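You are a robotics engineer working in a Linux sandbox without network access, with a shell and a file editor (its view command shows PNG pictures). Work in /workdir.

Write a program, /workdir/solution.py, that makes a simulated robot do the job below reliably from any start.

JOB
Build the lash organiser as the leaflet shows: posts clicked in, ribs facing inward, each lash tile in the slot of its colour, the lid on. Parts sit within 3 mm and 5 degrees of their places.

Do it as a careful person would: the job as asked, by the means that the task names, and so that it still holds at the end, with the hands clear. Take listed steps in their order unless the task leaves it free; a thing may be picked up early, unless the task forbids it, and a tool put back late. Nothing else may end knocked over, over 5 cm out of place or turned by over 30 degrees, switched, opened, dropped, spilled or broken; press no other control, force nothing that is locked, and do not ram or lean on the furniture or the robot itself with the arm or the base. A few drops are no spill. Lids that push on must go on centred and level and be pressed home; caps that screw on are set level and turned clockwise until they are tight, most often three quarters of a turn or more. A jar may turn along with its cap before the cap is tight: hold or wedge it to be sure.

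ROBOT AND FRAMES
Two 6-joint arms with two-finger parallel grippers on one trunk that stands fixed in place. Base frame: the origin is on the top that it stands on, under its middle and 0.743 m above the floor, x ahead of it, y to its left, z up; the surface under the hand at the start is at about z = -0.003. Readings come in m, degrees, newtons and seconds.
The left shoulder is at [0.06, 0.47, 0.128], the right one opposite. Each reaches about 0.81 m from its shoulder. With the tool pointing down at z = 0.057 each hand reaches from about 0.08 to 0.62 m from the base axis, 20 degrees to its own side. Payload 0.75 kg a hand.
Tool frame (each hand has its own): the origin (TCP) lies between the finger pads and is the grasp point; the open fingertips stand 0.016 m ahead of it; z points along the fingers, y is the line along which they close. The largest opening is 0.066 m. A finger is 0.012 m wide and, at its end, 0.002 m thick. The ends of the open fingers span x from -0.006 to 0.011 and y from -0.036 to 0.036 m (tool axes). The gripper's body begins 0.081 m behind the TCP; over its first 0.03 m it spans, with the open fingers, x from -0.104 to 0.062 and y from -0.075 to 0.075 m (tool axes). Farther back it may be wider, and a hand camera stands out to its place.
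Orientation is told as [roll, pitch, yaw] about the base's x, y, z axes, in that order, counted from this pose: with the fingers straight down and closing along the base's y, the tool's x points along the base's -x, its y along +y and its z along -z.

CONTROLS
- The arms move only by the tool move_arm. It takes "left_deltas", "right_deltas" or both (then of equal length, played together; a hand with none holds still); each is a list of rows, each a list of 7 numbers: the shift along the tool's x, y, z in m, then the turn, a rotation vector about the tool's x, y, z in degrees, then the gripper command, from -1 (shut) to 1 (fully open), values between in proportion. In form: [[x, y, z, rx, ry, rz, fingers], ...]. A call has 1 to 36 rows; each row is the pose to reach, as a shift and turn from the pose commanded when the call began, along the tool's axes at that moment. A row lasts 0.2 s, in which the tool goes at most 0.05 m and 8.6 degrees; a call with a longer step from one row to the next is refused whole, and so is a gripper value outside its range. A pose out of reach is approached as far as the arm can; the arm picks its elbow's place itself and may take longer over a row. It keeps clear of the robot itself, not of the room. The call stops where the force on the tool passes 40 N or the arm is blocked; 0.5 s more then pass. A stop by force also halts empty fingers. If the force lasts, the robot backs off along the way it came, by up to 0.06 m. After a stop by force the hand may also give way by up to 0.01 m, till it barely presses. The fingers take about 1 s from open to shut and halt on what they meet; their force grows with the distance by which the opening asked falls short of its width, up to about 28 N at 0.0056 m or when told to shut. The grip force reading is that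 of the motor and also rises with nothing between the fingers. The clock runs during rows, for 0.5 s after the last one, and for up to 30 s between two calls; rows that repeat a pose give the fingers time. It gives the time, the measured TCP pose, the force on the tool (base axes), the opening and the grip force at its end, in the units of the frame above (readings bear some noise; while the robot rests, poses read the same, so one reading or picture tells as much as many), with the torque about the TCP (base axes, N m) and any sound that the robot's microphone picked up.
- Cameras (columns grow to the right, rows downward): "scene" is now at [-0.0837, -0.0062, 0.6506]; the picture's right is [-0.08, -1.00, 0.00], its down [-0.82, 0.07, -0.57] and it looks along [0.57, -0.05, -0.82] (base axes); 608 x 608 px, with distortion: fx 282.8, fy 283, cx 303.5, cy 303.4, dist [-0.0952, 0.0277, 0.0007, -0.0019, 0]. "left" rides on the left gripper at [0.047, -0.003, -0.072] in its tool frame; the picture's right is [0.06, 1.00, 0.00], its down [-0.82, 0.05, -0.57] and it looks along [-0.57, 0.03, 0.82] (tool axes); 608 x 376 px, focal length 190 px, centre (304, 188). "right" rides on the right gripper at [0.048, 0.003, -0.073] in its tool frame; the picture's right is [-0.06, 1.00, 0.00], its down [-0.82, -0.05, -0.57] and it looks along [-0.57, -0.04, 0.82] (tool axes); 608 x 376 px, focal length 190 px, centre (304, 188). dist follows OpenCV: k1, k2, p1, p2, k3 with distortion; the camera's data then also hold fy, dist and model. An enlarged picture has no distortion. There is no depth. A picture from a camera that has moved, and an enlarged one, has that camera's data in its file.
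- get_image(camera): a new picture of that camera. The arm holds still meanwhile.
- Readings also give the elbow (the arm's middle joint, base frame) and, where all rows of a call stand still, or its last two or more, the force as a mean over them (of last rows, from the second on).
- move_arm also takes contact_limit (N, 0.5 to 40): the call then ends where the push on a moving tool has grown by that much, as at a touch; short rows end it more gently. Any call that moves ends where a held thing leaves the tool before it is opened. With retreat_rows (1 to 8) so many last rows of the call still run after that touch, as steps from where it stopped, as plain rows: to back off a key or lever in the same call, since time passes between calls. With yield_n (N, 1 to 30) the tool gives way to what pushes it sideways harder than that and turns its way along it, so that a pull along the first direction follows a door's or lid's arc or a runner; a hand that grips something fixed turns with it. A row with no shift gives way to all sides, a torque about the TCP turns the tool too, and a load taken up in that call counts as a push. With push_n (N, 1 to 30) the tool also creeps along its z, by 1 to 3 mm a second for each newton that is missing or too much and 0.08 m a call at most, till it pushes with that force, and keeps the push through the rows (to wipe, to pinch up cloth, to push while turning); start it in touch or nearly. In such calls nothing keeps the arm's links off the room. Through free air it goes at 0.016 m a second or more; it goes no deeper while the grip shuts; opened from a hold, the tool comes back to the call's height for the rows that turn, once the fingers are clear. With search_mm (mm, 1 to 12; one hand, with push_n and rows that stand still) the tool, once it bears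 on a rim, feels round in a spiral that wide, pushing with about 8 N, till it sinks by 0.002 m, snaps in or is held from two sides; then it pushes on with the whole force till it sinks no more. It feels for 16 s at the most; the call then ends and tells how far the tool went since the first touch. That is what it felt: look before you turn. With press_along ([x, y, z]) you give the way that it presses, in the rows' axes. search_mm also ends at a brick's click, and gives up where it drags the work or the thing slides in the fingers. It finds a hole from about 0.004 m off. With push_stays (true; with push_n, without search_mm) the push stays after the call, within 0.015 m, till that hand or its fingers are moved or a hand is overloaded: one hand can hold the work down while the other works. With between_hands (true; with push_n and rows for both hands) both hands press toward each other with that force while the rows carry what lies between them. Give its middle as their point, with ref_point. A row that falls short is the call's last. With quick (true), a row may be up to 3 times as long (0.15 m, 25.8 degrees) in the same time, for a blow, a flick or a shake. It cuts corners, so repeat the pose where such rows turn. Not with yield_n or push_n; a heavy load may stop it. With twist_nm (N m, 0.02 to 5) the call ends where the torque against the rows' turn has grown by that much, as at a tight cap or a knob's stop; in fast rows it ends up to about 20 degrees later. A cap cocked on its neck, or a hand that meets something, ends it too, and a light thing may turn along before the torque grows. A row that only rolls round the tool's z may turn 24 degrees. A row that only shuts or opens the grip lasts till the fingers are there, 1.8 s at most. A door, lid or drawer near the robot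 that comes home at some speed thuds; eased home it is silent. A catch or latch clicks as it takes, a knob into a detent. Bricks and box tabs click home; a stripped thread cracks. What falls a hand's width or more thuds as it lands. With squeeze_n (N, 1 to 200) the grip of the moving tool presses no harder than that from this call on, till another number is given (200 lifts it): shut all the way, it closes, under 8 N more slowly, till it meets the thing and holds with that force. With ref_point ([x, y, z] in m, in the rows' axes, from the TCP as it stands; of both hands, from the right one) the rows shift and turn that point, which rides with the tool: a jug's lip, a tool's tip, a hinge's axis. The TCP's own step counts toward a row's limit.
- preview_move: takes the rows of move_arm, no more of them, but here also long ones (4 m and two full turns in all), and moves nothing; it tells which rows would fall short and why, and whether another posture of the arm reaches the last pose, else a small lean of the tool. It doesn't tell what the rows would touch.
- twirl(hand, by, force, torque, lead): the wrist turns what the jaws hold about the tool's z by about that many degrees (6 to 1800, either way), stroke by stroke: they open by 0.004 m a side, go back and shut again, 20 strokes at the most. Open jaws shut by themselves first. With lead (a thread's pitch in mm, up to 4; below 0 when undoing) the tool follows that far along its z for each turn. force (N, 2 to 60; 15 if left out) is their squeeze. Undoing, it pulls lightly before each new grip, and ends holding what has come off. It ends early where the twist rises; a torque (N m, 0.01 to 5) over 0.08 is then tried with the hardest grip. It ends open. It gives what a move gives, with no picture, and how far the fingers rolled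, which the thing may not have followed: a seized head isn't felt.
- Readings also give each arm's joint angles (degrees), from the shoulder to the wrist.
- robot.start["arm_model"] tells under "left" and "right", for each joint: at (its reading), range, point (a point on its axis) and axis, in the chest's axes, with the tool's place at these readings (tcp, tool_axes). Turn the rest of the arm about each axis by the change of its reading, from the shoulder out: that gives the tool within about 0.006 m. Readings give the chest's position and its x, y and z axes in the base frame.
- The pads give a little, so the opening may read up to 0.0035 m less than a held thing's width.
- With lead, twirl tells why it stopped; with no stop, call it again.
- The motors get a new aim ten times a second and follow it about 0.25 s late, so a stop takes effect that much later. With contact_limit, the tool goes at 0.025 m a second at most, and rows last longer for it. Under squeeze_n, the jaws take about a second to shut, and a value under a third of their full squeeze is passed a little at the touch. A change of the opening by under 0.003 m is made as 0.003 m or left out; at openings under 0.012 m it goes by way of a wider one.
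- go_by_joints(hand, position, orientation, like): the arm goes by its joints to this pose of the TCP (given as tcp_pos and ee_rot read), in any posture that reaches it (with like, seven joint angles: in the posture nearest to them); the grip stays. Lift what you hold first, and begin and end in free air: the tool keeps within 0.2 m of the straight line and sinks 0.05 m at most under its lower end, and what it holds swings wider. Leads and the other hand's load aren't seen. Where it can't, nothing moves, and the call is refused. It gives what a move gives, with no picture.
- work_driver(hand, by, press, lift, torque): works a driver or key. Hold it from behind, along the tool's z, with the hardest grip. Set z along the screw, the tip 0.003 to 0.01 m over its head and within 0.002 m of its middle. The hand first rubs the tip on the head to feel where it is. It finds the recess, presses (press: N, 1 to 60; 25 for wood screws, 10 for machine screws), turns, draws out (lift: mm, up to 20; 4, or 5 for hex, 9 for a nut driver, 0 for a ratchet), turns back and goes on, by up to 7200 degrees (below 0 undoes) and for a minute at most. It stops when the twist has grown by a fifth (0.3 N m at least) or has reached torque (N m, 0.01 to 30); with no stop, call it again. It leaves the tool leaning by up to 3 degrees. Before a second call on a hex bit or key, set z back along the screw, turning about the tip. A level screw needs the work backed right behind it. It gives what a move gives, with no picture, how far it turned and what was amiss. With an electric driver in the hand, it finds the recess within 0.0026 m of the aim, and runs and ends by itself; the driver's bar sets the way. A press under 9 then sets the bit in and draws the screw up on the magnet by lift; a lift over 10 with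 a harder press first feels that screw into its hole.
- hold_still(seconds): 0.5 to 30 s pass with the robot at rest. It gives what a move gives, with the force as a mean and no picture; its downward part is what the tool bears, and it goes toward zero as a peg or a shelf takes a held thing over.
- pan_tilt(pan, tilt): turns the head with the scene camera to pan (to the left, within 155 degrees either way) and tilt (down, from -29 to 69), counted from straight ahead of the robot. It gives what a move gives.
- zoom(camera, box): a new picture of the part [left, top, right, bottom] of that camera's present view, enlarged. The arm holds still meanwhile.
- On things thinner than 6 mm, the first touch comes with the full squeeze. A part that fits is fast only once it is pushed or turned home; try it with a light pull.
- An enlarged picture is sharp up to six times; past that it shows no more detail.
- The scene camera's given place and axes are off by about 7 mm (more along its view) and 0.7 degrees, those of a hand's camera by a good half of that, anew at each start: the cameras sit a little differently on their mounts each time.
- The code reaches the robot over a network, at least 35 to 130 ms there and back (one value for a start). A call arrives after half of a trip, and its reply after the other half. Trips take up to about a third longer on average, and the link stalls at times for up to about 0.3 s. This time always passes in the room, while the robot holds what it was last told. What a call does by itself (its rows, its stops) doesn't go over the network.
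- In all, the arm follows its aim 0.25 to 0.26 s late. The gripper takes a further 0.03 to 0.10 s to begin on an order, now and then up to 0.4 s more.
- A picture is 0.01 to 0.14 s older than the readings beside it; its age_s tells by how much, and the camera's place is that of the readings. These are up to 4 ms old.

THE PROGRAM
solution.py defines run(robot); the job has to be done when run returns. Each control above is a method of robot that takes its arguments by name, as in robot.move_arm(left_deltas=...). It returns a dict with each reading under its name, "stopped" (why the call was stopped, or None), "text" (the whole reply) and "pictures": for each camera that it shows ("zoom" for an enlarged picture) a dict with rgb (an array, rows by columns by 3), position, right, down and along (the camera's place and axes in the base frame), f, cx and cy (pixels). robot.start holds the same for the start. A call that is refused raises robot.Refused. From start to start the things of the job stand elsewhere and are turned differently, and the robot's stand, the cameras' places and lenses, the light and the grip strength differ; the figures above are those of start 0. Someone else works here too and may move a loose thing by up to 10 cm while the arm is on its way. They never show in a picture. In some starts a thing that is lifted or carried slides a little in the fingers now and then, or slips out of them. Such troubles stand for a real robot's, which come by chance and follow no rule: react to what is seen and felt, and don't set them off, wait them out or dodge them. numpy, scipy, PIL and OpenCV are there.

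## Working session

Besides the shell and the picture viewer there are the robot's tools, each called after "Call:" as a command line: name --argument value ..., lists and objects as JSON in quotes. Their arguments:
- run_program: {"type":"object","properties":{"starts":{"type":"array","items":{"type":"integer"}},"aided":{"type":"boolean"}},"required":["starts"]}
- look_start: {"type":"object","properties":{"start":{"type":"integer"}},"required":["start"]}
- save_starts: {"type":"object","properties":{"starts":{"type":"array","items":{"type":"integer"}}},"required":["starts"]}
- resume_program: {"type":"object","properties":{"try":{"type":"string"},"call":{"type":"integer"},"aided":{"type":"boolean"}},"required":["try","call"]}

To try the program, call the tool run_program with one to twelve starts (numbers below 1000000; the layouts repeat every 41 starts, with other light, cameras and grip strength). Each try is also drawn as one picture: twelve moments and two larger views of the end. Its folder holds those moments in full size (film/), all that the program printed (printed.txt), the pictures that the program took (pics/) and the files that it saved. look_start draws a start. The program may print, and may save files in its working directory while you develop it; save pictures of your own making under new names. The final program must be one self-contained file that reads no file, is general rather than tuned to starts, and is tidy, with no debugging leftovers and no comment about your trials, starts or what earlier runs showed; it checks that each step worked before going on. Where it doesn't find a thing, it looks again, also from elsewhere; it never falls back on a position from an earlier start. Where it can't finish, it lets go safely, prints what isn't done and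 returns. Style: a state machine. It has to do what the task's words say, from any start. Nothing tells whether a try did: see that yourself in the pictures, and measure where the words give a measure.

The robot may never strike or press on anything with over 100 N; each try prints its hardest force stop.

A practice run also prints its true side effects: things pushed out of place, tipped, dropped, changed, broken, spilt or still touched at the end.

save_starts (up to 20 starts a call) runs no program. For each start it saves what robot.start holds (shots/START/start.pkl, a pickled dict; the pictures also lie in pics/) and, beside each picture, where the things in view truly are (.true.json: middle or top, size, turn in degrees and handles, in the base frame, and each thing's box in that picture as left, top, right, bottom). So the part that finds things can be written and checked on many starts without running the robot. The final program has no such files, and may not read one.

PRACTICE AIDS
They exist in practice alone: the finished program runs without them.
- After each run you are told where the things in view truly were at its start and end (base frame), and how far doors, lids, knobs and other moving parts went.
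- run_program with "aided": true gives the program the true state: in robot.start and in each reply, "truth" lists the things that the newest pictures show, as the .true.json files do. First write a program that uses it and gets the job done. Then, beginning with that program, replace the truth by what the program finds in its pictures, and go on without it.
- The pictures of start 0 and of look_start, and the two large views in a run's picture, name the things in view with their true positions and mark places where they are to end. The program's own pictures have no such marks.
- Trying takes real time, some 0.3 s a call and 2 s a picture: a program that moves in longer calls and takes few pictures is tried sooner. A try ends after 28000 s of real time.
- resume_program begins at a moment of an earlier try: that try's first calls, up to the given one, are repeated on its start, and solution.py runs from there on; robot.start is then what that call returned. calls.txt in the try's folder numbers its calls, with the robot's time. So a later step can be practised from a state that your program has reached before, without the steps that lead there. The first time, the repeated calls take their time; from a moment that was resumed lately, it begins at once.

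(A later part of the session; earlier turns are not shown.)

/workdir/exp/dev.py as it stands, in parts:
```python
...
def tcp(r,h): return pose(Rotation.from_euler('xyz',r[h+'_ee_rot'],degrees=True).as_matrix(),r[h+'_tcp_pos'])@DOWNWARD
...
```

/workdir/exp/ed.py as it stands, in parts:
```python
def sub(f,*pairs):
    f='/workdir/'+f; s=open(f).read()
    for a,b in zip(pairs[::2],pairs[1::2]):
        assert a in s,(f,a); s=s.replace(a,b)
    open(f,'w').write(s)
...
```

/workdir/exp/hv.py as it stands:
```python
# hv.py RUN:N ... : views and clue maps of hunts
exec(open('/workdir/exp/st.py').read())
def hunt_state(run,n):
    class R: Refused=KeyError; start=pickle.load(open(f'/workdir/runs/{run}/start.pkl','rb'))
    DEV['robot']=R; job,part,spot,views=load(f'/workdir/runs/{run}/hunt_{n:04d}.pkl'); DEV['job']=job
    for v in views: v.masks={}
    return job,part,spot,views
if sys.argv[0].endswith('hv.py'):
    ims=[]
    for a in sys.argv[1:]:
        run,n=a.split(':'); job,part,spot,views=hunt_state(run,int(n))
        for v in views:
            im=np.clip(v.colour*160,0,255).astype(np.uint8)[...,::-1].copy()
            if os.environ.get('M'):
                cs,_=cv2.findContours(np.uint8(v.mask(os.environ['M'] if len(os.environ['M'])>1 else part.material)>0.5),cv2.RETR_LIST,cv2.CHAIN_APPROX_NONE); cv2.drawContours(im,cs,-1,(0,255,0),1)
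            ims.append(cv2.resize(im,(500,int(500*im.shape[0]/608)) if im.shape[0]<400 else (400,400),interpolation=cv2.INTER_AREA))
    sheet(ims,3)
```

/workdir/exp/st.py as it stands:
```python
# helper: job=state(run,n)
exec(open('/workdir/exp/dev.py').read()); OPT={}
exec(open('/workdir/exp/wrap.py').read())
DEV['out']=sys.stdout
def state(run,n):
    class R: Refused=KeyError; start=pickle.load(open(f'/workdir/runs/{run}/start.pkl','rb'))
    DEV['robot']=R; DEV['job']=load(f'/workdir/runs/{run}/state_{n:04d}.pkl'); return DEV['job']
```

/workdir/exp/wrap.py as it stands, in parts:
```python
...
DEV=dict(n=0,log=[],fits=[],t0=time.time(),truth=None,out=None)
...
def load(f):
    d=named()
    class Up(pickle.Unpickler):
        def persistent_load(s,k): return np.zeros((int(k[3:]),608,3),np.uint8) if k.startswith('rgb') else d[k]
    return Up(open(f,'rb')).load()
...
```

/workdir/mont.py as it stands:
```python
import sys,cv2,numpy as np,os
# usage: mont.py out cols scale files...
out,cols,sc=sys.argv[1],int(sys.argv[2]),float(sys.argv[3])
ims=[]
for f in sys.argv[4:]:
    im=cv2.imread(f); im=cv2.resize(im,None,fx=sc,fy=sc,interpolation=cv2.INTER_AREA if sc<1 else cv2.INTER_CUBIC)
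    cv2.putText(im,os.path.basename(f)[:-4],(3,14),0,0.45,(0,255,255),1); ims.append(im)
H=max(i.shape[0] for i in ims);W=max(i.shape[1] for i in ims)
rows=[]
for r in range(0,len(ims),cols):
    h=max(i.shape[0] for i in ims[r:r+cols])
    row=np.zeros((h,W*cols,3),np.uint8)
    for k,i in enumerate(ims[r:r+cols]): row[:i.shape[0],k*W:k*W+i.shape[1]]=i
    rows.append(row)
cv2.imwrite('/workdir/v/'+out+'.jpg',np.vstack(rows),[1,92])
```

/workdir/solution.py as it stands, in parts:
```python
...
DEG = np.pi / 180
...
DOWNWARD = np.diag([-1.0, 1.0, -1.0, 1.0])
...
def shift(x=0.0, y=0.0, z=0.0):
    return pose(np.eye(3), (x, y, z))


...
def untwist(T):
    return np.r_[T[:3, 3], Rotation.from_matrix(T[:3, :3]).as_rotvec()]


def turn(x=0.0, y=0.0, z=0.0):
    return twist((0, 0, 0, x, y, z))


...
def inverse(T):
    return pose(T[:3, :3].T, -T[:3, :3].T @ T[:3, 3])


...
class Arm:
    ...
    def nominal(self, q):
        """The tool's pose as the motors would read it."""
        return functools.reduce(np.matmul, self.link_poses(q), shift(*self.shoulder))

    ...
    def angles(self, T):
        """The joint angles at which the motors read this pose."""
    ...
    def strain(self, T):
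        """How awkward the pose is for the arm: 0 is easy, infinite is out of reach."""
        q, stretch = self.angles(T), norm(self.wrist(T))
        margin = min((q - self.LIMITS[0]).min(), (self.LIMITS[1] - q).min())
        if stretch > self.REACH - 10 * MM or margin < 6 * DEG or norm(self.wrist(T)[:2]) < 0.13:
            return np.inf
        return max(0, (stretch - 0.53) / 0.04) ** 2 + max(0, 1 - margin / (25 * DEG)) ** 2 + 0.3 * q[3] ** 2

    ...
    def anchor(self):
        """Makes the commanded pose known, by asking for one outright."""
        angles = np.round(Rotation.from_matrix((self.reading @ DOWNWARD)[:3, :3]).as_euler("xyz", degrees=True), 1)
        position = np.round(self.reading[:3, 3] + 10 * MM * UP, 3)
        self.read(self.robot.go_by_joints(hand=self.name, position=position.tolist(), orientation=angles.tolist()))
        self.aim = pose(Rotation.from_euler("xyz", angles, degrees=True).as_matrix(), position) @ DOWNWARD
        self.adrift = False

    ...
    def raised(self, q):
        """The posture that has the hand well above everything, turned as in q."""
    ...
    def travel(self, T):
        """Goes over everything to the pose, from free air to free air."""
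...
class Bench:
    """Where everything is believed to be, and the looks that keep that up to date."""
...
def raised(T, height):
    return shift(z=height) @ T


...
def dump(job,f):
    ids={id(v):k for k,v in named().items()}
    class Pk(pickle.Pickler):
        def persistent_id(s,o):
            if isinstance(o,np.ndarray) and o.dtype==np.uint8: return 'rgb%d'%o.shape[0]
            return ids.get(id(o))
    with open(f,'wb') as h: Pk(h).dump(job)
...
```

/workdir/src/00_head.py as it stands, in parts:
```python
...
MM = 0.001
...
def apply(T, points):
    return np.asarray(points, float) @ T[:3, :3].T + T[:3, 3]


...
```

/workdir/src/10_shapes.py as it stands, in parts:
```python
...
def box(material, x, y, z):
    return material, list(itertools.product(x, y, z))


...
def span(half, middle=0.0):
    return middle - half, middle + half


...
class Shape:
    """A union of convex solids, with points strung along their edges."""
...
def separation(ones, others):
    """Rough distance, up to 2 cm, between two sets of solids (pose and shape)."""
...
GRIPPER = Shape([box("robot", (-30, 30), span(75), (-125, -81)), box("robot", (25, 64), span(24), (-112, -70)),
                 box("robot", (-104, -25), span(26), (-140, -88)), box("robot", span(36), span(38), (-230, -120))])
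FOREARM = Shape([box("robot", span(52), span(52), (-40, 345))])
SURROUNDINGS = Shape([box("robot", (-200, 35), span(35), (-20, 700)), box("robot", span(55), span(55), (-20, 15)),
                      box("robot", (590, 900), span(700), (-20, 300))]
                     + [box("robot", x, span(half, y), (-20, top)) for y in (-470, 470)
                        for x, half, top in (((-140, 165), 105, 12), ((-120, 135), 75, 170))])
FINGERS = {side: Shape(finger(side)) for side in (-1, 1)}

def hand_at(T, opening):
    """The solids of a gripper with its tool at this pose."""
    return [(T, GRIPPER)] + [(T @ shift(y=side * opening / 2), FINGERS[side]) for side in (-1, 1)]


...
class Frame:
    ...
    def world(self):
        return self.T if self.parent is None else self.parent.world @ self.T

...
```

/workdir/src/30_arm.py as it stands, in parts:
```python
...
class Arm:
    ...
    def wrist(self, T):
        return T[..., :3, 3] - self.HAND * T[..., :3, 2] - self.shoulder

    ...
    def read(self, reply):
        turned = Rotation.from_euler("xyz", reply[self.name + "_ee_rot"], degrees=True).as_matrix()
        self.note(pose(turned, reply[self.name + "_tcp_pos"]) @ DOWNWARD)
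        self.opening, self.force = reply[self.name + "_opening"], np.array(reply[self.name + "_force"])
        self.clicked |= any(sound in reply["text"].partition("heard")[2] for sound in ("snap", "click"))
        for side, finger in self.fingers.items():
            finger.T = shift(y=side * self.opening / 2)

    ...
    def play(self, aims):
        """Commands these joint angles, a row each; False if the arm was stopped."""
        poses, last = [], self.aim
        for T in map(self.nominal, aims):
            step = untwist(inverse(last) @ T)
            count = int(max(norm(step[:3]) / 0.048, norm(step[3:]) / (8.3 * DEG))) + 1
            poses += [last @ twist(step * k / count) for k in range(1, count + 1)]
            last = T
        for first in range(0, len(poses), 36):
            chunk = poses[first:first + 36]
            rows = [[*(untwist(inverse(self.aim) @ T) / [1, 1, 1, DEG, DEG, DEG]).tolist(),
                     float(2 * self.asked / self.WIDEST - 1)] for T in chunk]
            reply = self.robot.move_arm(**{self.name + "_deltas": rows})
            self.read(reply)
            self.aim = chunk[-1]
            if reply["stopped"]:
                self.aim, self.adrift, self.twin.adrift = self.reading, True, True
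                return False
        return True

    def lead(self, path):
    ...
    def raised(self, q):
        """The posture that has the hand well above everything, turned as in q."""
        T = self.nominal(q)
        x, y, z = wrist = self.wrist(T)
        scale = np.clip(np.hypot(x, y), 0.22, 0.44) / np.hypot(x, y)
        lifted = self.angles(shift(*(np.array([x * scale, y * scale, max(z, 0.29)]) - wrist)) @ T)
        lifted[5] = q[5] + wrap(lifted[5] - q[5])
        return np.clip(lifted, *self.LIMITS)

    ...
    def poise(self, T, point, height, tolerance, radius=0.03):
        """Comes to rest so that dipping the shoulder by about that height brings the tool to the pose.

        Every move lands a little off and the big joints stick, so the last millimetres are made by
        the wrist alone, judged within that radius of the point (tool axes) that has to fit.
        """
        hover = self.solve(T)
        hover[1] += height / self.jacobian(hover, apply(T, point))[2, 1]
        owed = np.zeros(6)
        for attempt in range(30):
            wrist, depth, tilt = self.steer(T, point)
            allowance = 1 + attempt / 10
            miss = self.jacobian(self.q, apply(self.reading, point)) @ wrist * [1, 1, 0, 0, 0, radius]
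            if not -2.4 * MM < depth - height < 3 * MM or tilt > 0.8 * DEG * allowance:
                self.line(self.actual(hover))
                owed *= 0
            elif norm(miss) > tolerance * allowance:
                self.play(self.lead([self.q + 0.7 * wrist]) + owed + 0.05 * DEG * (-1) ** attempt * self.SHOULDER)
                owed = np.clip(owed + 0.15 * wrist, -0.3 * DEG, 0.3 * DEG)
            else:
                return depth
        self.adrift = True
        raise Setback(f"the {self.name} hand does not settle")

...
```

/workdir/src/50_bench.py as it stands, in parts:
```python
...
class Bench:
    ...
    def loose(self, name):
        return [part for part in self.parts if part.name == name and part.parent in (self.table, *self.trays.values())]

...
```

```bash
cd /workdir && python3 - <<'EOF'
exec(open('/workdir/exp/st.py').read())
j=state('016_start51',115); b=j.bench; A=b.arms['left']
L=pickle.load(open('runs/016_start51/log.pkl','rb'))
for i in (118,122,123,130):
    T=tcp(L[i-1][2],'left'); print(i,separation(hand_at(T,0.03),[(np.eye(4),SURROUNDINGS)])/MM, A.wrist(T)/MM)
    for c in GRIPPER.corners:
        p=apply(T,c); d=np.hypot(*(p[:,:2]-A.shoulder[:2]).T); k=d.argmin(); print('   ',p[k]/MM,d[k]/MM, 'maxy',p[p[:,1].argmax()]/MM)
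for i,(n,k,r) in enumerate(L,1):
    for l in r['text'].split('\n'):
        if 'reach' in l: print(i,l[50:], r['left_joint angles'])
for p in b.loose('post'): print(p.world[:3,3]/MM,p.world[:3,2])
EOF
python3 mont.py a 2 1 runs/016_start51/film/$(ls runs/016_start51/film | sed -n 4p) runs/016_start51/film/$(ls runs/016_start51/film | sed -n 6p); ls runs/016_start51/film; ./lg 016_start51 530 600
```

```text
118 17.24194837405041 [-103.41 -194.92   63.06]
    [ 37.32 377.76 131.46] 94.98808331458604 maxy [ 37.32 377.76 131.46]
    [ 82.11 338.47 149.6 ] 133.3727227578722 maxy [ 82.11 338.47 149.6 ]
    [ 11.34 317.94  96.5 ] 159.65085182048452 maxy [ 11.34 317.94  96.5 ]
    [ 24.7  335.55 162.84] 139.0123342508112 maxy [ 24.7  335.55 162.84]
122 17.93643572925163 [-102.57 -195.15   62.31]
    [ 38.15 377.06 129.88] 95.47104874196184 maxy [ 38.15 377.06 129.88]
    [ 82.92 337.78 148.04] 134.1961372141211 maxy [ 82.92 337.78 148.04]
    [ 11.9  317.13  95.32] 160.25678814105598 maxy [ 11.9  317.13  95.32]
    [ 25.55 335.03 161.52] 139.29155811960837 maxy [ 25.55 335.03 161.52]
123 20.0 [-102.95 -195.05   62.99]
    [ 36.62 374.75 125.24] 98.080151493297 maxy [ 36.62 374.75 125.24]
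    [ 81.73 336.17 144.07] 135.58388595983405 maxy [ 81.73 336.17 144.07]
    [  9.77 313.55  93.48] 164.31999557453315 maxy [  9.77 313.55  93.48]
    [ 24.62 333.97 158.68] 140.56116925780765 maxy [ 24.62 333.97 158.68]
130 20.0 [-104.91 -194.98   62.91]
    [ 35.42 374.22 125.18] 98.88232514180919 maxy [ 35.42 374.22 125.18]
    [ 80.25 335.41 144.2 ] 136.10879008677318 maxy [ 80.25 335.41 144.2 ]
    [  8.29 313.13  93.46] 165.17849192212114 maxy [  8.29 313.13  93.46]
    [ 23.09 333.57 158.67] 141.33480359818967 maxy [ 23.09 333.57 158.67]
122 rm can: row 2 (row 2: the arm would meet the robot's body; short by 0.006 m and 0.0 degrees) [117.9, -3.4, 0.0, 146.8, -32.9, 75.9, -25.0]
123 rm can: row 7 (row 7: the arm would meet the robot's body; short by 0.007 m and 1.0 degrees) [117.9, -3.5, 0.0, 146.7, -33.2, 74.0, -23.7]
177 rm can: row 2 (row 2: the arm would meet the robot's body; short by 0.005 m and 0.0 degrees) [117.2, -2.7, 0.0, 146.5, -33.1, 75.7, -25.8]
232 rm can: row 2 (row 2: the arm would meet the robot's body; short by 0.007 m and 0.0 degrees) [117.3, -3.4, 0.0, 146.8, -33.0, 75.8, -25.4]
233 rm can: row 6 (row 6: the arm would meet the robot's body; short by 0.004 m and 0.0 degrees) [117.3, -4.0, 0.0, 146.7, -33.1, 74.2, -24.2]
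287 rm can: row 2 (row 2: the arm would meet the robot's body; short by 0.006 m and 0.0 degrees) [117.0, -2.8, 0.0, 146.4, -33.2, 75.4, -25.8]
342 rm can: row 2 (row 2: the arm would meet the robot's body; short by 0.006 m and 0.0 degrees) [117.1, -3.7, 0.0, 147.0, -33.1, 75.7, -25.8]
343 rm can: row 6 (row 6: the arm would meet the robot's body; short by 0.006 m and 1.0 degrees) [117.1, -4.2, 0.0, 146.8, -33.5, 74.6, -24.9]
397 rm can: row 2 (row 2: the arm would meet the robot's body; short by 0.006 m and 0.0 degrees) [117.5, -3.1, 0.0, 146.7, -32.9, 75.6, -25.7]
398 rm can: row 6 (row 6: the arm would meet the robot's body; short by 0.007 m and 1.0 degrees) [117.4, -3.5, 0.0, 146.7, -33.6, 73.5, -24.6]
452 rm can: row 2 (row 2: the arm would meet the robot's body; short by 0.007 m and 0.0 degrees) [117.3, -3.5, 0.0, 146.8, -32.9, 75.7, -25.5]
453 rm can: row 6 (row 6: the arm would meet the robot's body; short by 0.005 m and 0.0 degrees) [117.3, -3.6, 0.0, 146.8, -33.3, 73.3, -23.8]
507 rm can: row 2 (row 2: the arm would meet the robot's body; short by 0.007 m and 0.0 degrees) [117.4, -3.1, 0.0, 146.8, -32.8, 76.1, -25.4]
508 rm can: row 6 (row 6: the arm would meet the robot's body; short by 0.004 m and 0.0 degrees) [117.7, -3.5, 0.0, 146.6, -33.1, 74.5, -24.4]
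540 rm can: row 1 (row 1: joint 5 at its end (1 is at the shoulder); short by 0.028 m and 1.0 degrees) [119.9, -23.7, 0.0, 109.5, -40.1, 125.5, -57.4]
541 rm can: row 1 (row 1: joint 5 at its end (1 is at the shoulder); short by 0.008 m and 2.0 degrees) [119.9, -23.7, 0.0, 109.5, -40.2, 125.5, -57.4]
[141.74 355.82   2.7 ] [-0.93 -0.37  0.01]
[204.8  304.72   8.7 ] [ 0.13 -0.99 -0.  ]
00_0s.png
01_44s.png
02_91s.png
03_120s.png
04_186s.png
05_264s.png
06_367s.png
07_503s.png
08_691s.png
09_812s.png
10_951s.png
11_1105s.png
[537] SETBACK Setback('the left hand does not settle')
[537] recover 
[538] finish 
[539] REFUSED go_by_joints it found no way there; nothing moved
[539] SETBACK Refused('it found no way there; nothing moved')
[539] recover 
[539] finish 
[540] REFUSED go_by_joints it found no way there; nothing moved
[540] SETBACK Refused('it found no way there; nothing moved')
[540] recover 
[540] finish 
[541] REFUSED go_by_joints it found no way there; nothing moved
[541] SETBACK Refused('it found no way there; nothing moved')
```

View /workdir/v/a.jpg

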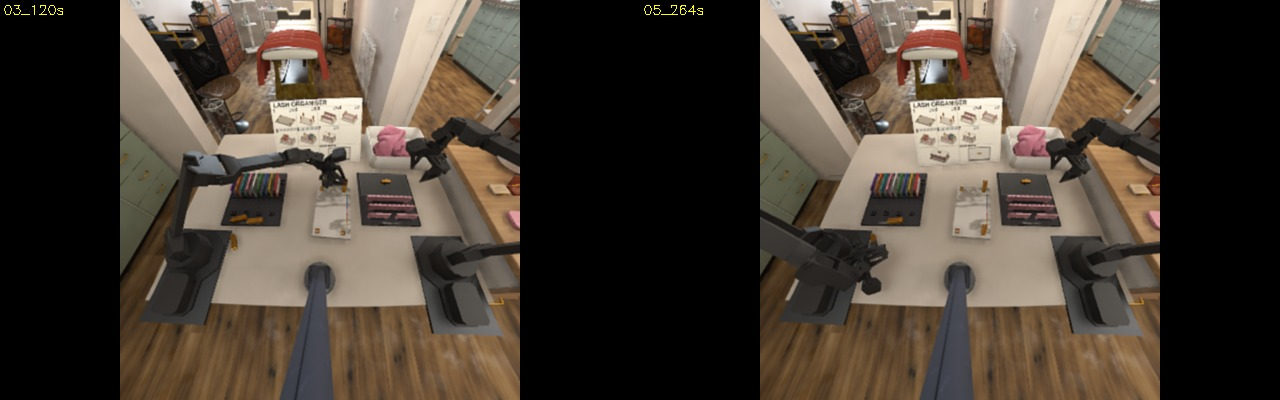

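```bash
cd /workdir && cat src/0* src/1* src/2* src/3* src/4* src/5* src/6* > solution.py && cat >> solution.py <<'EOF'

import pickle
def run(robot):
    b=Bench(robot); A=b.arms['left']; R=b.arms['right']; A.anchor(); R.anchor()
    R.travel(shift(0.3, -0.58, 0.23) @ turn(z=np.pi / 2) @ DOWNWARD)
    A.travel(shift(0.2, 0.2, 0.23) @ turn(z=-np.pi / 3) @ DOWNWARD)
    g=np.random.default_rng(0); out=[]
    while len(out)<500:
        T=shift(g.uniform(-0.05,0.3),g.uniform(0.0,0.45),g.uniform(0.01,0.07))@turn(z=g.uniform(-4,4))@DOWNWARD@turn(y=g.uniform(-60,45)*DEG)
        if A.strain(T)==np.inf: continue
        s=separation(hand_at(T,0.04),[(np.eye(4),SURROUNDINGS)])
        near=min(np.hypot(*(apply(T,GRIPPER.outline)[:,:2]-c).T).min() for c in (A.shoulder[:2],np.zeros(2)))
        if s<0 or (near>0.16 and g.random()<0.85): continue
        q=A.angles(T); corners=[A.q,A.raised(q),q]
        path=[a+(c-a)*k/4 for a,c in zip(corners,corners[1:]) for k in range(1,5)]
        rows=[[*(untwist(inverse(A.aim)@A.nominal(p))/[1,1,1,DEG,DEG,DEG]).tolist(),0.3] for p in path]
        try: t=robot.preview_move(left_deltas=rows)['text']
        except robot.Refused as e: t='REFUSED '+str(e)
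        out.append((T,q,t))
    pickle.dump(out,open('pv.pkl','wb'))
EOF
./lg 016_start48 319 560 'fit|poise|dip|grip [0-9]'
```

```text
[319] INJECT drop side panel [293.6 -105.6 215.9]
[321] SETBACK Setback('the right arm was stopped on its way')
[321] recover 
[322] survey 
[328] search 
[336] HUNT side panel True [0.2 -0.1 ] [327.7 -129.1 11.7] up [-0.0 0.9 -0.1] {'([0.3, -0.1, 0.0], -5.0, 98)', '([0.2, 0.0, 0.0], -152.0, 0)'}
[336] choose done 5 foot [273.9 -35.8 12.3 ] 27.8 t=960 cpu=38
[336] pick side panel at [329.5 -108.1 12.7] axis [-0.0 -0.9 -0.1] right pads [50. 3. 21.] tilt 0 open 54 q [42. 28. 92. 12. 58. 41.]
[348] carry 
[348] hand_over 
[354] seen [-37.6 119.9 181.2 39.3 48.2 132.4] inhand [0.0 -0.1 0.2 0.6 0.3 -0.0] open 41.4
[359] seen [-37.7 119.9 181.1 39.3 48.2 132.5] inhand [-0.0 -0.1 0.3 0.6 0.3 -0.0] open 41.4
[366] carry after handover pads [-50. 1.7 11. ] tilt 22
[366] hand_over 
[373] seen [74.0 46.6 146.4 -58.8 -38.4 -103.5] inhand [0.7 -0.1 -0.3 -1.3 10.2 -0.9] open 7.6
[378] seen [73.6 46.3 145.2 -57.8 -37.6 -104.1] inhand [0.8 -0.1 -0.3 -1.1 11.2 -0.8] open 7.6
[385] carry after handover pads [50. 1.7 11. ] tilt 112
[385] hand_over 
[391] seen [56.5 17.1 210.5 -56.7 -34.2 -106.5] inhand [-1.4 -0.1 -0.2 0.3 0.5 -0.6] open 7.6
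[396] seen [56.5 17.1 210.5 -56.6 -34.3 -106.4] inhand [-1.4 -0.1 -0.2 0.3 0.5 -0.7] open 7.6
[403] carry after handover pads [-50. 1.7 11. ] tilt 0
[403] hand_over 
[403] SETBACK Setback('no grip on the side panel suits its seat')
[403] recover 
[403] survey 
[409] search 
[409] choose done 5 foot [274.0 -35.8 12.0] 27.8 t=1195 cpu=45
[410] carry 
[410] hand_over 
[417] seen [80.9 64.6 144.2 -56.1 -35.1 -105.6] inhand [-0.9 -0.0 0.6 -1.1 1.4 -0.2] open 7.6
[422] seen [81.0 64.5 143.9 -55.9 -35.0 -105.6] inhand [-0.8 0.0 0.6 -1.2 1.5 -0.2] open 7.6
[429] carry after handover pads [50. 1.7 11. ] tilt 112
[429] hand_over 
[435] seen [54.9 19.0 209.5 -57.2 -34.2 -106.3] inhand [0.4 -0.1 -1.5 0.2 0.3 -0.4] open 7.6
[440] seen [55.0 18.9 209.4 -57.1 -34.4 -106.2] inhand [0.5 -0.1 -1.4 0.2 0.3 -0.5] open 7.6
[447] carry after handover pads [-50. 1.7 11. ] tilt 0
[447] hand_over 
[454] seen [83.7 69.4 131.6 -55.7 -34.3 -105.6] inhand [0.0 -0.0 1.2 -1.0 0.7 -0.4] open 7.6
[459] seen [83.6 69.4 131.5 -55.6 -34.2 -105.7] inhand [-0. -0.0 1.2 -1. 0.8 -0.4] open 7.6
[466] carry after handover pads [50. 1.7 11. ] tilt 112
[466] hand_over 
[466] SETBACK Setback('no grip on the side panel suits its seat')
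[466] recover 
[466] set_down 
[470] recover 
[470] survey 
[476] search 
[484] HUNT side panel True [0.1 -0.1] [18.6 -185.2 0.6] up [0. 1. -0.0] {'([0.0, -0.1, 0.0], -169.0, 90)', '([0.2, 0.0, 0.0], -152.0, 0)'}
[484] choose done 5 foot [274.0 -35.8 12.2] 27.8 t=1470 cpu=57
[484] pick side panel at [22.5 -205.9 -1.4] axis [-0.1 0.9 -0.0] right pads [50. 3. 21.] tilt 63 open 54 q [107. 3. 131. 0. 46. 97.]
[495] carry 
[495] hand_over 
[502] seen [51.2 72.7 184.2 132.7 -32.6 -13.2] inhand [-0.5 -0.1 -0.9 0.5 0.3 0.2] open 41.4
[507] seen [51.2 72.7 184.2 132.7 -32.6 -13.1] inhand [-0.5 -0.1 -0.9 0.5 0.3 0.2] open 41.4
[514] carry after handover pads [-50. 1.7 11. ] tilt 180
[514] hand_over 
[521] seen [73.3 65.8 199.5 96.7 89.6 -48.0] inhand [-0.1 -0.3 0.5 0.2 -0.2 -0.1] open 7.6
[526] seen [73.6 65.7 199.4 96.8 89.7 -48.1] inhand [-0.2 -0.3 0.7 0.3 -0.1 -0.1] open 7.6
[533] carry after handover pads [10. 2.2 24. ] tilt -30
[538] seen [-0.7 -0.5 89.3 0.2 -0.5 0.0] inhand [-0.2 -0.0 0.3 -0.1 -0.5 0.1] open 7.6
[538] enter 
[546] seen [-0.3 -0.1 52.1 -0.4 -0.7 0.0] inhand [-0.2 -0.0 0.0 -0.1 -0.4 0.3] open 7.6
[546] push_down 
[552] press False calls 4 [-0.8 0.1 -0.1 0.0 0.1 -0.4] F [[0.9, 1.7, 6.2], [-1.4, -1.8, 3.3], [0.2, -0.8, 6.8], [0.2, -1.1, 5.3], [0.3, -2.9, -0.6]]
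[555] seen [-0.7 0.2 0.0 0.2 0.0 -0.1] inhand [-0.2 -0.1 -0.1 -0.3 -0.4 0.2] open 7.6
[555] release 
[557] inspect 
[560] settled side panel [-0.7 0.2 0.0 0.1 0.1 -0.1]
[560] choose done 6 foot [274.0 -35.8 12.3] 27.8 t=1692 cpu=65
[560] pick end panel at [200.0 -375.8 2.6] axis [-0.0 0. 1. ] right pads [8. 0. 27.] tilt -20 open 16 q [47. -13. 145. -14. 64. 151.]
```

Call:
run_program --starts '[10]' --aided true

```text
start 10: the program ran to its end; ended at 84 s after 505 calls; force stops 0; side effects: none; picture: runs/017_start10/film.png
truly, at the start (base frame, m): organiser foot middle [0.273, -0.047, 0.003], turned -3.0 degrees; ribbed side panel middle [0.328, -0.292, 0.017], turned -90.0 degrees; end panel middle [0.242, -0.35, 0.017], turned -90.0 degrees; ribbed side panel middle [0.284, -0.292, 0.017], turned -90.0 degrees; end panel middle [0.242, -0.234, 0.017], turned -90.0 degrees; white lash tile middle [0.378, 0.297, 0.028], turned 1.0 degrees; yellow lash tile middle [0.379, 0.225, 0.028], turned 1.0 degrees; orange lash tile middle [0.376, 0.369, 0.028], turned 1.0 degrees; red lash tile middle [0.38, 0.201, 0.028], turned 1.0 degrees; pink lash tile middle [0.377, 0.321, 0.028], turned 1.0 degrees; purple lash tile middle [0.375, 0.393, 0.028], turned 1.0 degrees; blue lash tile middle [0.379, 0.249, 0.028], turned 1.0 degrees; teal lash tile middle [0.377, 0.345, 0.028], turned 1.0 degrees; green lash tile middle [0.378, 0.273, 0.028], turned 1.0 degrees; organiser lid middle [0.418, -0.293, 0.014], turned -90.0 degrees; corner post middle [0.211, 0.274, 0.005], turned 36.0 degrees
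truly, at the end (base frame, m): organiser foot middle [0.273, -0.047, 0.003], turned -3.0 degrees; ribbed side panel middle [0.328, -0.292, 0.017], turned -90.0 degrees; end panel middle [0.242, -0.35, 0.017], turned -90.0 degrees; ribbed side panel middle [0.284, -0.292, 0.017], turned -90.0 degrees; end panel middle [0.242, -0.234, 0.017], turned -90.0 degrees; white lash tile middle [0.378, 0.297, 0.028], turned 1.0 degrees; yellow lash tile middle [0.379, 0.225, 0.028], turned 1.0 degrees; orange lash tile middle [0.376, 0.369, 0.028], turned 1.0 degrees; red lash tile middle [0.38, 0.201, 0.028], turned 1.0 degrees; pink lash tile middle [0.377, 0.321, 0.028], turned 1.0 degrees; purple lash tile middle [0.375, 0.393, 0.028], turned 1.0 degrees; blue lash tile middle [0.379, 0.249, 0.028], turned 1.0 degrees; teal lash tile middle [0.377, 0.345, 0.028], turned 1.0 degrees; green lash tile middle [0.378, 0.273, 0.028], turned 1.0 degrees; organiser lid middle [0.418, -0.293, 0.014], turned -90.0 degrees; corner post middle [0.211, 0.274, 0.005], turned 36.0 degrees
```

```bash
cd /workdir && python3 - <<'EOF'
exec(open('/workdir/exp/st.py').read())
import re,collections
D=pickle.load(open('runs/017_start10/pv.pkl','rb'))
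C=collections.Counter(re.sub(r'[\d.]+','#',t)[:110] for _,_,t in D)
for k,v in C.most_common(8): print(v,repr(k))
print([t for _,_,t in D if 'body' in t][0][:600])
for T,q,t in D:
    if 'body' in t or 'end' in t:
        p=apply(T,GRIPPER.outline); d1=np.hypot(*(p[:,:2]-[0.06,0.47]).T); d0=np.hypot(*p[:,:2].T)
        if d0.min()>0.2: print(np.round(q/DEG),'sep %.0f'%(separation(hand_at(T,0.04),[(np.eye(4),SURROUNDINGS)])/MM),'sh %.0f'%(d1.min()/MM),np.round(p[d1.argmin()]/MM),'pole %.0f'%(d0.min()/MM),re.findall(r'row (\d+):',t),re.findall(r'short by ([\d.]+)',t)[-1:], 'body' in t)
EOF
```

```text
476 'every row is in reach'
16 "left hand would fall short: row # (row #: the arm would meet the robot's body; short by # m and # degrees; no "
7 'left hand would fall short: row #, #, #, #, # (row #: joint # at its end (# is at the shoulder); short by # m '
1 "left hand would fall short: row #, #, # (row #: the arm would meet the robot's body; short by # m and # degree"
left hand would fall short: row 6, 7, 8 (row 6: the arm would meet the robot's body; short by 0.049 m and 1.0 degrees; no clear posture reaches the last pose from here)
[-45.  -8. 154. -36.  51. 137.] sep 1 sh 102 [103. 378. 135.] pole 261 ['8'] ['0.018'] True
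[ -42.   -7.  145.   -3.   36. -160.] sep 15 sh 121 [154. 393. 139.] pole 307 ['4'] ['0.002'] False
[-76.  -2. 142. -26.  81. 157.] sep 20 sh 113 [ 84. 360. 142.] pole 202 ['8'] ['0.009'] True
[-67. -11. 147. -27.  74. -31.] sep 14 sh 92 [ 81. 381. 144.] pole 234 ['8'] ['0.014'] True
[-81.  -8. 151. -19.  57. 151.] sep 11 sh 92 [ 79. 380.  98.] pole 221 ['8'] ['0.027'] True
[ -0.  -4. 144. -18.  71. 159.] sep 11 sh 106 [150. 413. 168.] pole 409 ['8'] ['0.007'] True
[-85. -15. 152. -39.  67. 139.] sep 3 sh 91 [ 30. 385. 122.] pole 227 ['8'] ['0.016'] True
[-83.  -8. 152. -43.  64. -37.] sep 17 sh 103 [ 31. 371. 102.] pole 216 ['8'] ['0.004'] True
[-72.  -6. 142.  -5.  80.  -5.] sep 18 sh 106 [ 98. 371. 151.] pole 221 ['8'] ['0.032'] True
[-119.  -21.  146.   -7.   74.  162.] sep 1 sh 63 [ 10. 432. 187.] pole 252 ['4'] ['0.008'] False
[   0.  -22.  151.  -30.   41. -104.] sep 20 sh 119 [178. 486. 252.] pole 426 ['4'] ['0.01'] False
[-92.  -3. 148. -28.  66. -27.] sep 4 sh 98 [ 41. 374. 111.] pole 201 ['8'] ['0.024'] True
[-42.  10. 145. -38.  76. 162.] sep 13 sh 106 [116. 380. 100.] pole 261 ['8'] ['0.007'] True
[-103.  -18.  153.   19.   51.   58.] sep 16 sh 92 [ 70. 379. 121.] pole 224 ['8'] ['0.006'] True
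```

```bash
cd /workdir && python3 - <<'EOF'
exec(open('/workdir/exp/st.py').read())
import re,collections
j=state('016_start51',115); A=j.bench.arms['left']
print([(k['at'],k['range']) for k in DEV['robot'].start['arm_model']['left']['joints']] if 'joints' in DEV['robot'].start['arm_model']['left'] else DEV['robot'].start['arm_model']['left'])
D=pickle.load(open('runs/017_start10/pv.pkl','rb'))
for T,q,t in D:
    p=apply(T,GRIPPER.outline); d1=np.hypot(*(p[:,:2]-[0.06,0.47]).T); d0=np.hypot(*p[:,:2].T)
    if 'end' in t: print(np.round(q/DEG),np.round(A.raised(q)/DEG),t[28:140])
    if 'body' in t and d0.min()<=0.2: print(np.round(q/DEG),'sep %.0f'%(separation(hand_at(T,0.04),[(np.eye(4),SURROUNDINGS)])/MM),'sh %.0f'%(d1.min()/MM),np.round(p[d1.argmin()]/MM),'pole %.0f'%(d0.min()/MM),t[28:140])
for lim in (0.10,0.11,0.12,0.13):
    c=collections.Counter(('body' in t, np.hypot(*(apply(T,GRIPPER.outline)[:,:2]-[0.06,0.47]).T).min()<lim) for T,q,t in D); print(lim,dict(c))
for lim in (0.17,0.18,0.19,0.2):
    c=collections.Counter(('body' in t, np.hypot(*(apply(T,(0,0,-0.1))[:2]-[0.06,0.47]))<lim) for T,q,t in D); print(lim,dict(c))
print(sorted(np.round(np.hypot(*apply(T,GRIPPER.outline)[:,:2].T).min()/MM) for T,q,t in D if 'body' not in t)[:10])
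EOF
```

```text
{'at': [38.02, -2.82, 0.0, 87.09, 0.08, 97.04, 37.84], 'range': [[-175.0, 175.0], [-104.0, 70.0], [0.0, 0.0], [2.0, 178.0], [-175.0, 175.0], [-105.0, 126.0], [-175.0, 175.0]], 'point': [[0.06, 0.47, -0.048], [0.06, 0.47, 0.0], [0.06, 0.47, 0.0], [0.0952, 0.4424, 0.3026], [0.252, 0.3199, 0.3226], [0.3304, 0.2586, 0.3325], [0.3284, 0.2599, 0.2278]], 'axis': [[0.0, 0.0, -1.0], [0.616, 0.7878, 0.0], [0.0, 0.0, 0.0], [0.616, 0.7878, 0.0], [-0.7838, 0.6129, -0.0998], [0.6161, 0.7877, -0.0014], [0.019, -0.013, 0.9997]], 'slides': [False, False, False, False, False, False, False], 'tcp': [0.3267, 0.2612, 0.1328], 'tool_axes': [[-0.9998, 0.0025, 0.0182], [0.0027, 0.9999, 0.0129], [-0.0182, 0.013, -0.9998]]}
[-117.   16.  119.   53.   47.   68.] sep 1 sh 289 [-31. 196. 112.] pole 54 row 6, 7, 8 (row 6: the arm would meet the robot's body; short by 0.049 m and 1.0 degrees; no clear posture reac
[-82.  18. 127. -69.  50. 132.] sep 8 sh 262 [ 48. 209.  79.] pole 52 row 8 (row 8: the arm would meet the robot's body; short by 0.048 m and 3.0 degrees; no clear posture reaches th
[ -42.   -7.  145.   -3.   36. -160.] [ -42.  -26.  117.   -2.   83. -162.] row 4, 5, 6, 7, 8 (row 4: joint 6 at its end (1 is at the shoulder); short by 0.002 m and 21.0 degrees; another 
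[-100.  -13.  150.    7.   33.  155.] [-100.  -26.  117.    4.   79.  160.] row 4, 5, 6, 7, 8 (row 4: joint 6 at its end (1 is at the shoulder); short by 0.004 m and 22.0 degrees; another 
[-106.    5.  128.    7.   42.  137.] [-106.  -10.  103.    4.   81.  141.] row 4, 5, 6, 7, 8 (row 4: joint 6 at its end (1 is at the shoulder); short by 0.009 m and 41.0 degrees; another 
[-103.   -1.  125.    7.   41.  157.] [-103.  -11.  104.    5.   72.  161.] row 4, 5, 6, 7, 8 (row 4: joint 6 at its end (1 is at the shoulder); short by 0.006 m and 20.0 degrees; another 
[-78.  32.  88. -24.  85. 141.] sep 0 sh 352 [118. 123. 117.] pole 38 row 8 (row 8: the arm would meet the robot's body; short by 0.023 m and 0.0 degrees; no clear posture reaches th
[-77.  36.  84. -21.  86. 144.] sep 4 sh 368 [ 61. 102. 152.] pole 55 row 8 (row 8: the arm would meet the robot's body; short by 0.005 m and 0.0 degrees; no clear posture reaches th
[-97. -10. 145.  12.  83.  14.] sep 2 sh 88 [ 71. 383. 162.] pole 200 row 8 (row 8: the arm would meet the robot's body; short by 0.04 m and 1.0 degrees; no clear posture reaches the
[-119.  -21.  146.   -7.   74.  162.] [-119.  -26.  117.   -7.  108.  158.] row 4, 5, 6, 7, 8 (row 4: joint 6 at its end (1 is at the shoulder); short by 0.008 m and 28.0 degrees; no clear
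[   0.  -22.  151.  -30.   41. -104.] [   0.  -26.  117.  -20.   76. -122.] row 4, 5, 6, 7, 8 (row 4: joint 6 at its end (1 is at the shoulder); short by 0.01 m and 50.0 degrees; another p
[-111.   -6.  133.    6.   44.  147.] [-111.  -17.  110.    5.   79.  151.] row 4, 5, 6, 7, 8 (row 4: joint 6 at its end (1 is at the shoulder); short by 0.007 m and 31.0 degrees; another 
[-75.  33.  87. -35.  90. 136.] sep 3 sh 353 [113. 121. 133.] pole 54 row 8 (row 8: the arm would meet the robot's body; short by 0.013 m and 0.0 degrees; no clear posture reaches th
0.1 {(False, np.False_): 472, (False, np.True_): 11, (True, np.False_): 11, (True, np.True_): 6}
0.11 {(False, np.False_): 458, (False, np.True_): 25, (True, np.False_): 6, (True, np.True_): 11}
0.12 {(False, np.False_): 439, (False, np.True_): 44, (True, np.False_): 5, (True, np.True_): 12}
0.13 {(False, np.False_): 408, (False, np.True_): 75, (True, np.False_): 5, (True, np.True_): 12}
0.17 {(False, np.False_): 480, (False, np.True_): 3, (True, np.False_): 14, (True, np.True_): 3}
0.18 {(False, np.False_): 472, (False, np.True_): 11, (True, np.False_): 9, (True, np.True_): 8}
0.19 {(False, np.False_): 457, (False, np.True_): 26, (True, np.False_): 6, (True, np.True_): 11}
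0.2 {(False, np.False_): 441, (False, np.True_): 42, (True, np.False_): 5, (True, np.True_): 12}
[np.float64(39.0), np.float64(39.0), np.float64(40.0), np.float64(42.0), np.float64(42.0), np.float64(43.0), np.float64(46.0), np.float64(48.0), np.float64(50.0), np.float64(52.0)]
```

```bash
cd /workdir && cp -r src src_016 && cat exp/ed.py exp/ht.py exp/replay.py exp/sup.py && python3 - <<'EOF'
exec(open('/workdir/exp/ed.py').read())
sub('10_shapes','''SURROUNDINGS = Shape([box("robot", (-200, 35), span(35), (-20, 700)), box("robot", span(55), span(55), (-20, 15)),
                      box("robot", (590, 900), span(700), (-20, 300))]
                     + [box("robot", x, span(half, y), (-20, top)) for y in (-470, 470)
                        for x, half, top in (((-140, 165), 105, 12), ((-120, 135), 75, 170))])
''','''SURROUNDINGS = Shape([box("robot", (-200, 70), span(70), (60, 700)), box("robot", span(55), span(55), (-20, 60)),
                      box("robot", (590, 900), span(700), (-20, 300))]
                     + [box("robot", x, span(half, y), z) for y in (-470, 470) for x, half, z in
                        (((-140, 165), 105, (-20, 12)), ((-120, 135), 75, (12, 170)), ((-50, 165), 110, (80, 200)))])
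''')
sub('30_arm','''            self.aim = chunk[-1]
            if reply["stopped"]:
                self.aim, self.adrift, self.twin.adrift = self.reading, True, True
                return False
''','''            self.aim = chunk[-1]
            if reply["stopped"] or "out of reach" in reply["text"]:
                self.aim, self.adrift, self.twin.adrift = self.reading, True, True
            if reply["stopped"]:
                return False
''','''        return np.clip(lifted, *self.LIMITS)''','''        return np.clip(lifted, self.LIMITS[0] + 6 * DEG, self.LIMITS[1] - 6 * DEG)''',
'''        for attempt in range(30):
            wrist, depth''','''        for attempt in range(30):
            if self.adrift:
                break
            wrist, depth''')
EOF
```

```text
def sub(f,*pairs):
    f='/workdir/'+f; s=open(f).read()
    for a,b in zip(pairs[::2],pairs[1::2]):
        assert a in s,(f,a); s=s.replace(a,b)
    open(f,'w').write(s)
def cut(f,a,b,new):
    f='/workdir/'+f; s=open(f).read(); i=s.index(a); j=s.index(b,i) if b else len(s); open(f,'w').write(s[:i]+new+s[j:])
# ht.py RUN:N ... : reruns the hunt on dumped views
exec(open('/workdir/exp/hv.py').read())
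import re
ims=[]; savefit=lambda *a:None; P=lambda *a:None; dump=lambda *a:None
for a in sys.argv[1:]:
    run,n=a.split(':'); job,part,spot,views=hunt_state(run,int(n)); b=job.bench
    part.kind=kind_of(part.name)
    txt=open(f'/workdir/runs/{run}/dev.txt').read()
    if not hasattr(part,'taken_from'):
        k=max(int(x) for x in re.findall(r'\[(\d+)\] choose',txt) if int(x)<int(n)); j0=state(run,k); DEV['job']=job
        part.taken_from=[j0.bench.parts[b.parts.index(part)].world]
    b.views=lambda p:views; t=time.time(); r=b.hunt(part,spot)
    tr=[l for l in txt.split('\n') if 'HUNT' in l and int(l[1:l.index(']')])>=int(n)][0].split('{')[-1]
    f=Fit(views,b.bodies(),[part],Belief([(part,spread(.1,.1))]),2) if r else None
    print(a,part.name,r,'%.0fs'%(time.time()-t),r and '%.2f'%f.support(),np.round(apply(part.world,part.shape.centre)/MM),'tilt %.0f'%(np.arccos(part.world[2,2])/DEG),tr[:75],flush=True)
    if r: ims+=[cv2.resize(o,None,fx=.6,fy=.6,interpolation=cv2.INTER_AREA) for o in (overlay(f,k) for k in range(3))]
if ims: sheet(ims,3)
# replay(run, hook): reruns runs/RUN/solution.py against its log; hook(G) may patch the program's globals
import glob,json,pickle,sys,os,cv2,numpy as np
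def replay(run,hook,src=None):
    d='/workdir/runs/'+run; G={'__name__':'__main__'}; exec(compile(open(src or d+'/solution.py').read(),'sol','exec'),G)
    os.makedirs('/tmp/r'+run,exist_ok=True); os.chdir('/tmp/r'+run)
    log=pickle.load(open(d+'/log.pkl','rb')); fs=sorted([f for f in glob.glob(d+'/pics/*.png') if '/000_' not in f],key=lambda f:int(os.path.basename(f).split('_')[0]))
    class R:
        Refused=KeyError; start=pickle.load(open(d+'/start.pkl','rb'))
        def __getattr__(s,n):
            def f(**k):
                if not log or log[0][0]!=n: print('replay ends',n,G['DEV']['n']); raise G['Halt']
                r=log.pop(0)[2]
                for p in r['pictures'].values(): p['rgb']=cv2.imread(fs.pop(0))[...,::-1].copy()
                return r
            return f
    G['dump']=lambda *a:None; G['savefit']=lambda *a:None
    hook(G); G['run'](R()); return G
import re,glob,sys,collections,numpy as np
D=collections.defaultdict(list)
for pre in sys.argv[1:]:
  for f in glob.glob(f'/workdir/runs/{pre}_*/dev.txt'):
    st=''
    for l in open(f):
        m=re.match(r'\[\d+\] (\w+)',l)
        if m and m.group(1).islower(): st=m.group(1)
        m=re.search(r'\[(\d+)\].*fit (ok|no).*\*([a-z ]+):([\d.]+)/(\d+)',l)
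        if m and st in('pick','carry','enter','push_down','hand_over'): D[m.group(3),'pick' if st=='pick' else 'held'].append((float(m.group(4)),f.split('/')[3]+':'+m.group(1)))
for k in sorted(D):
    v=sorted(D[k]); print(k,len(v),'med %.2f'%np.median([a for a,_ in v]),' '.join('%.2f@%s'%(a,b.replace('_start','/')) for a,b in v[:3]))Traceback (most recent call last):
  File "<stdin>", line 2, in <module>
  File "<string>", line 2, in sub
FileNotFoundError: [Errno 2] No such file or directory: '/workdir/10_shapes'
```

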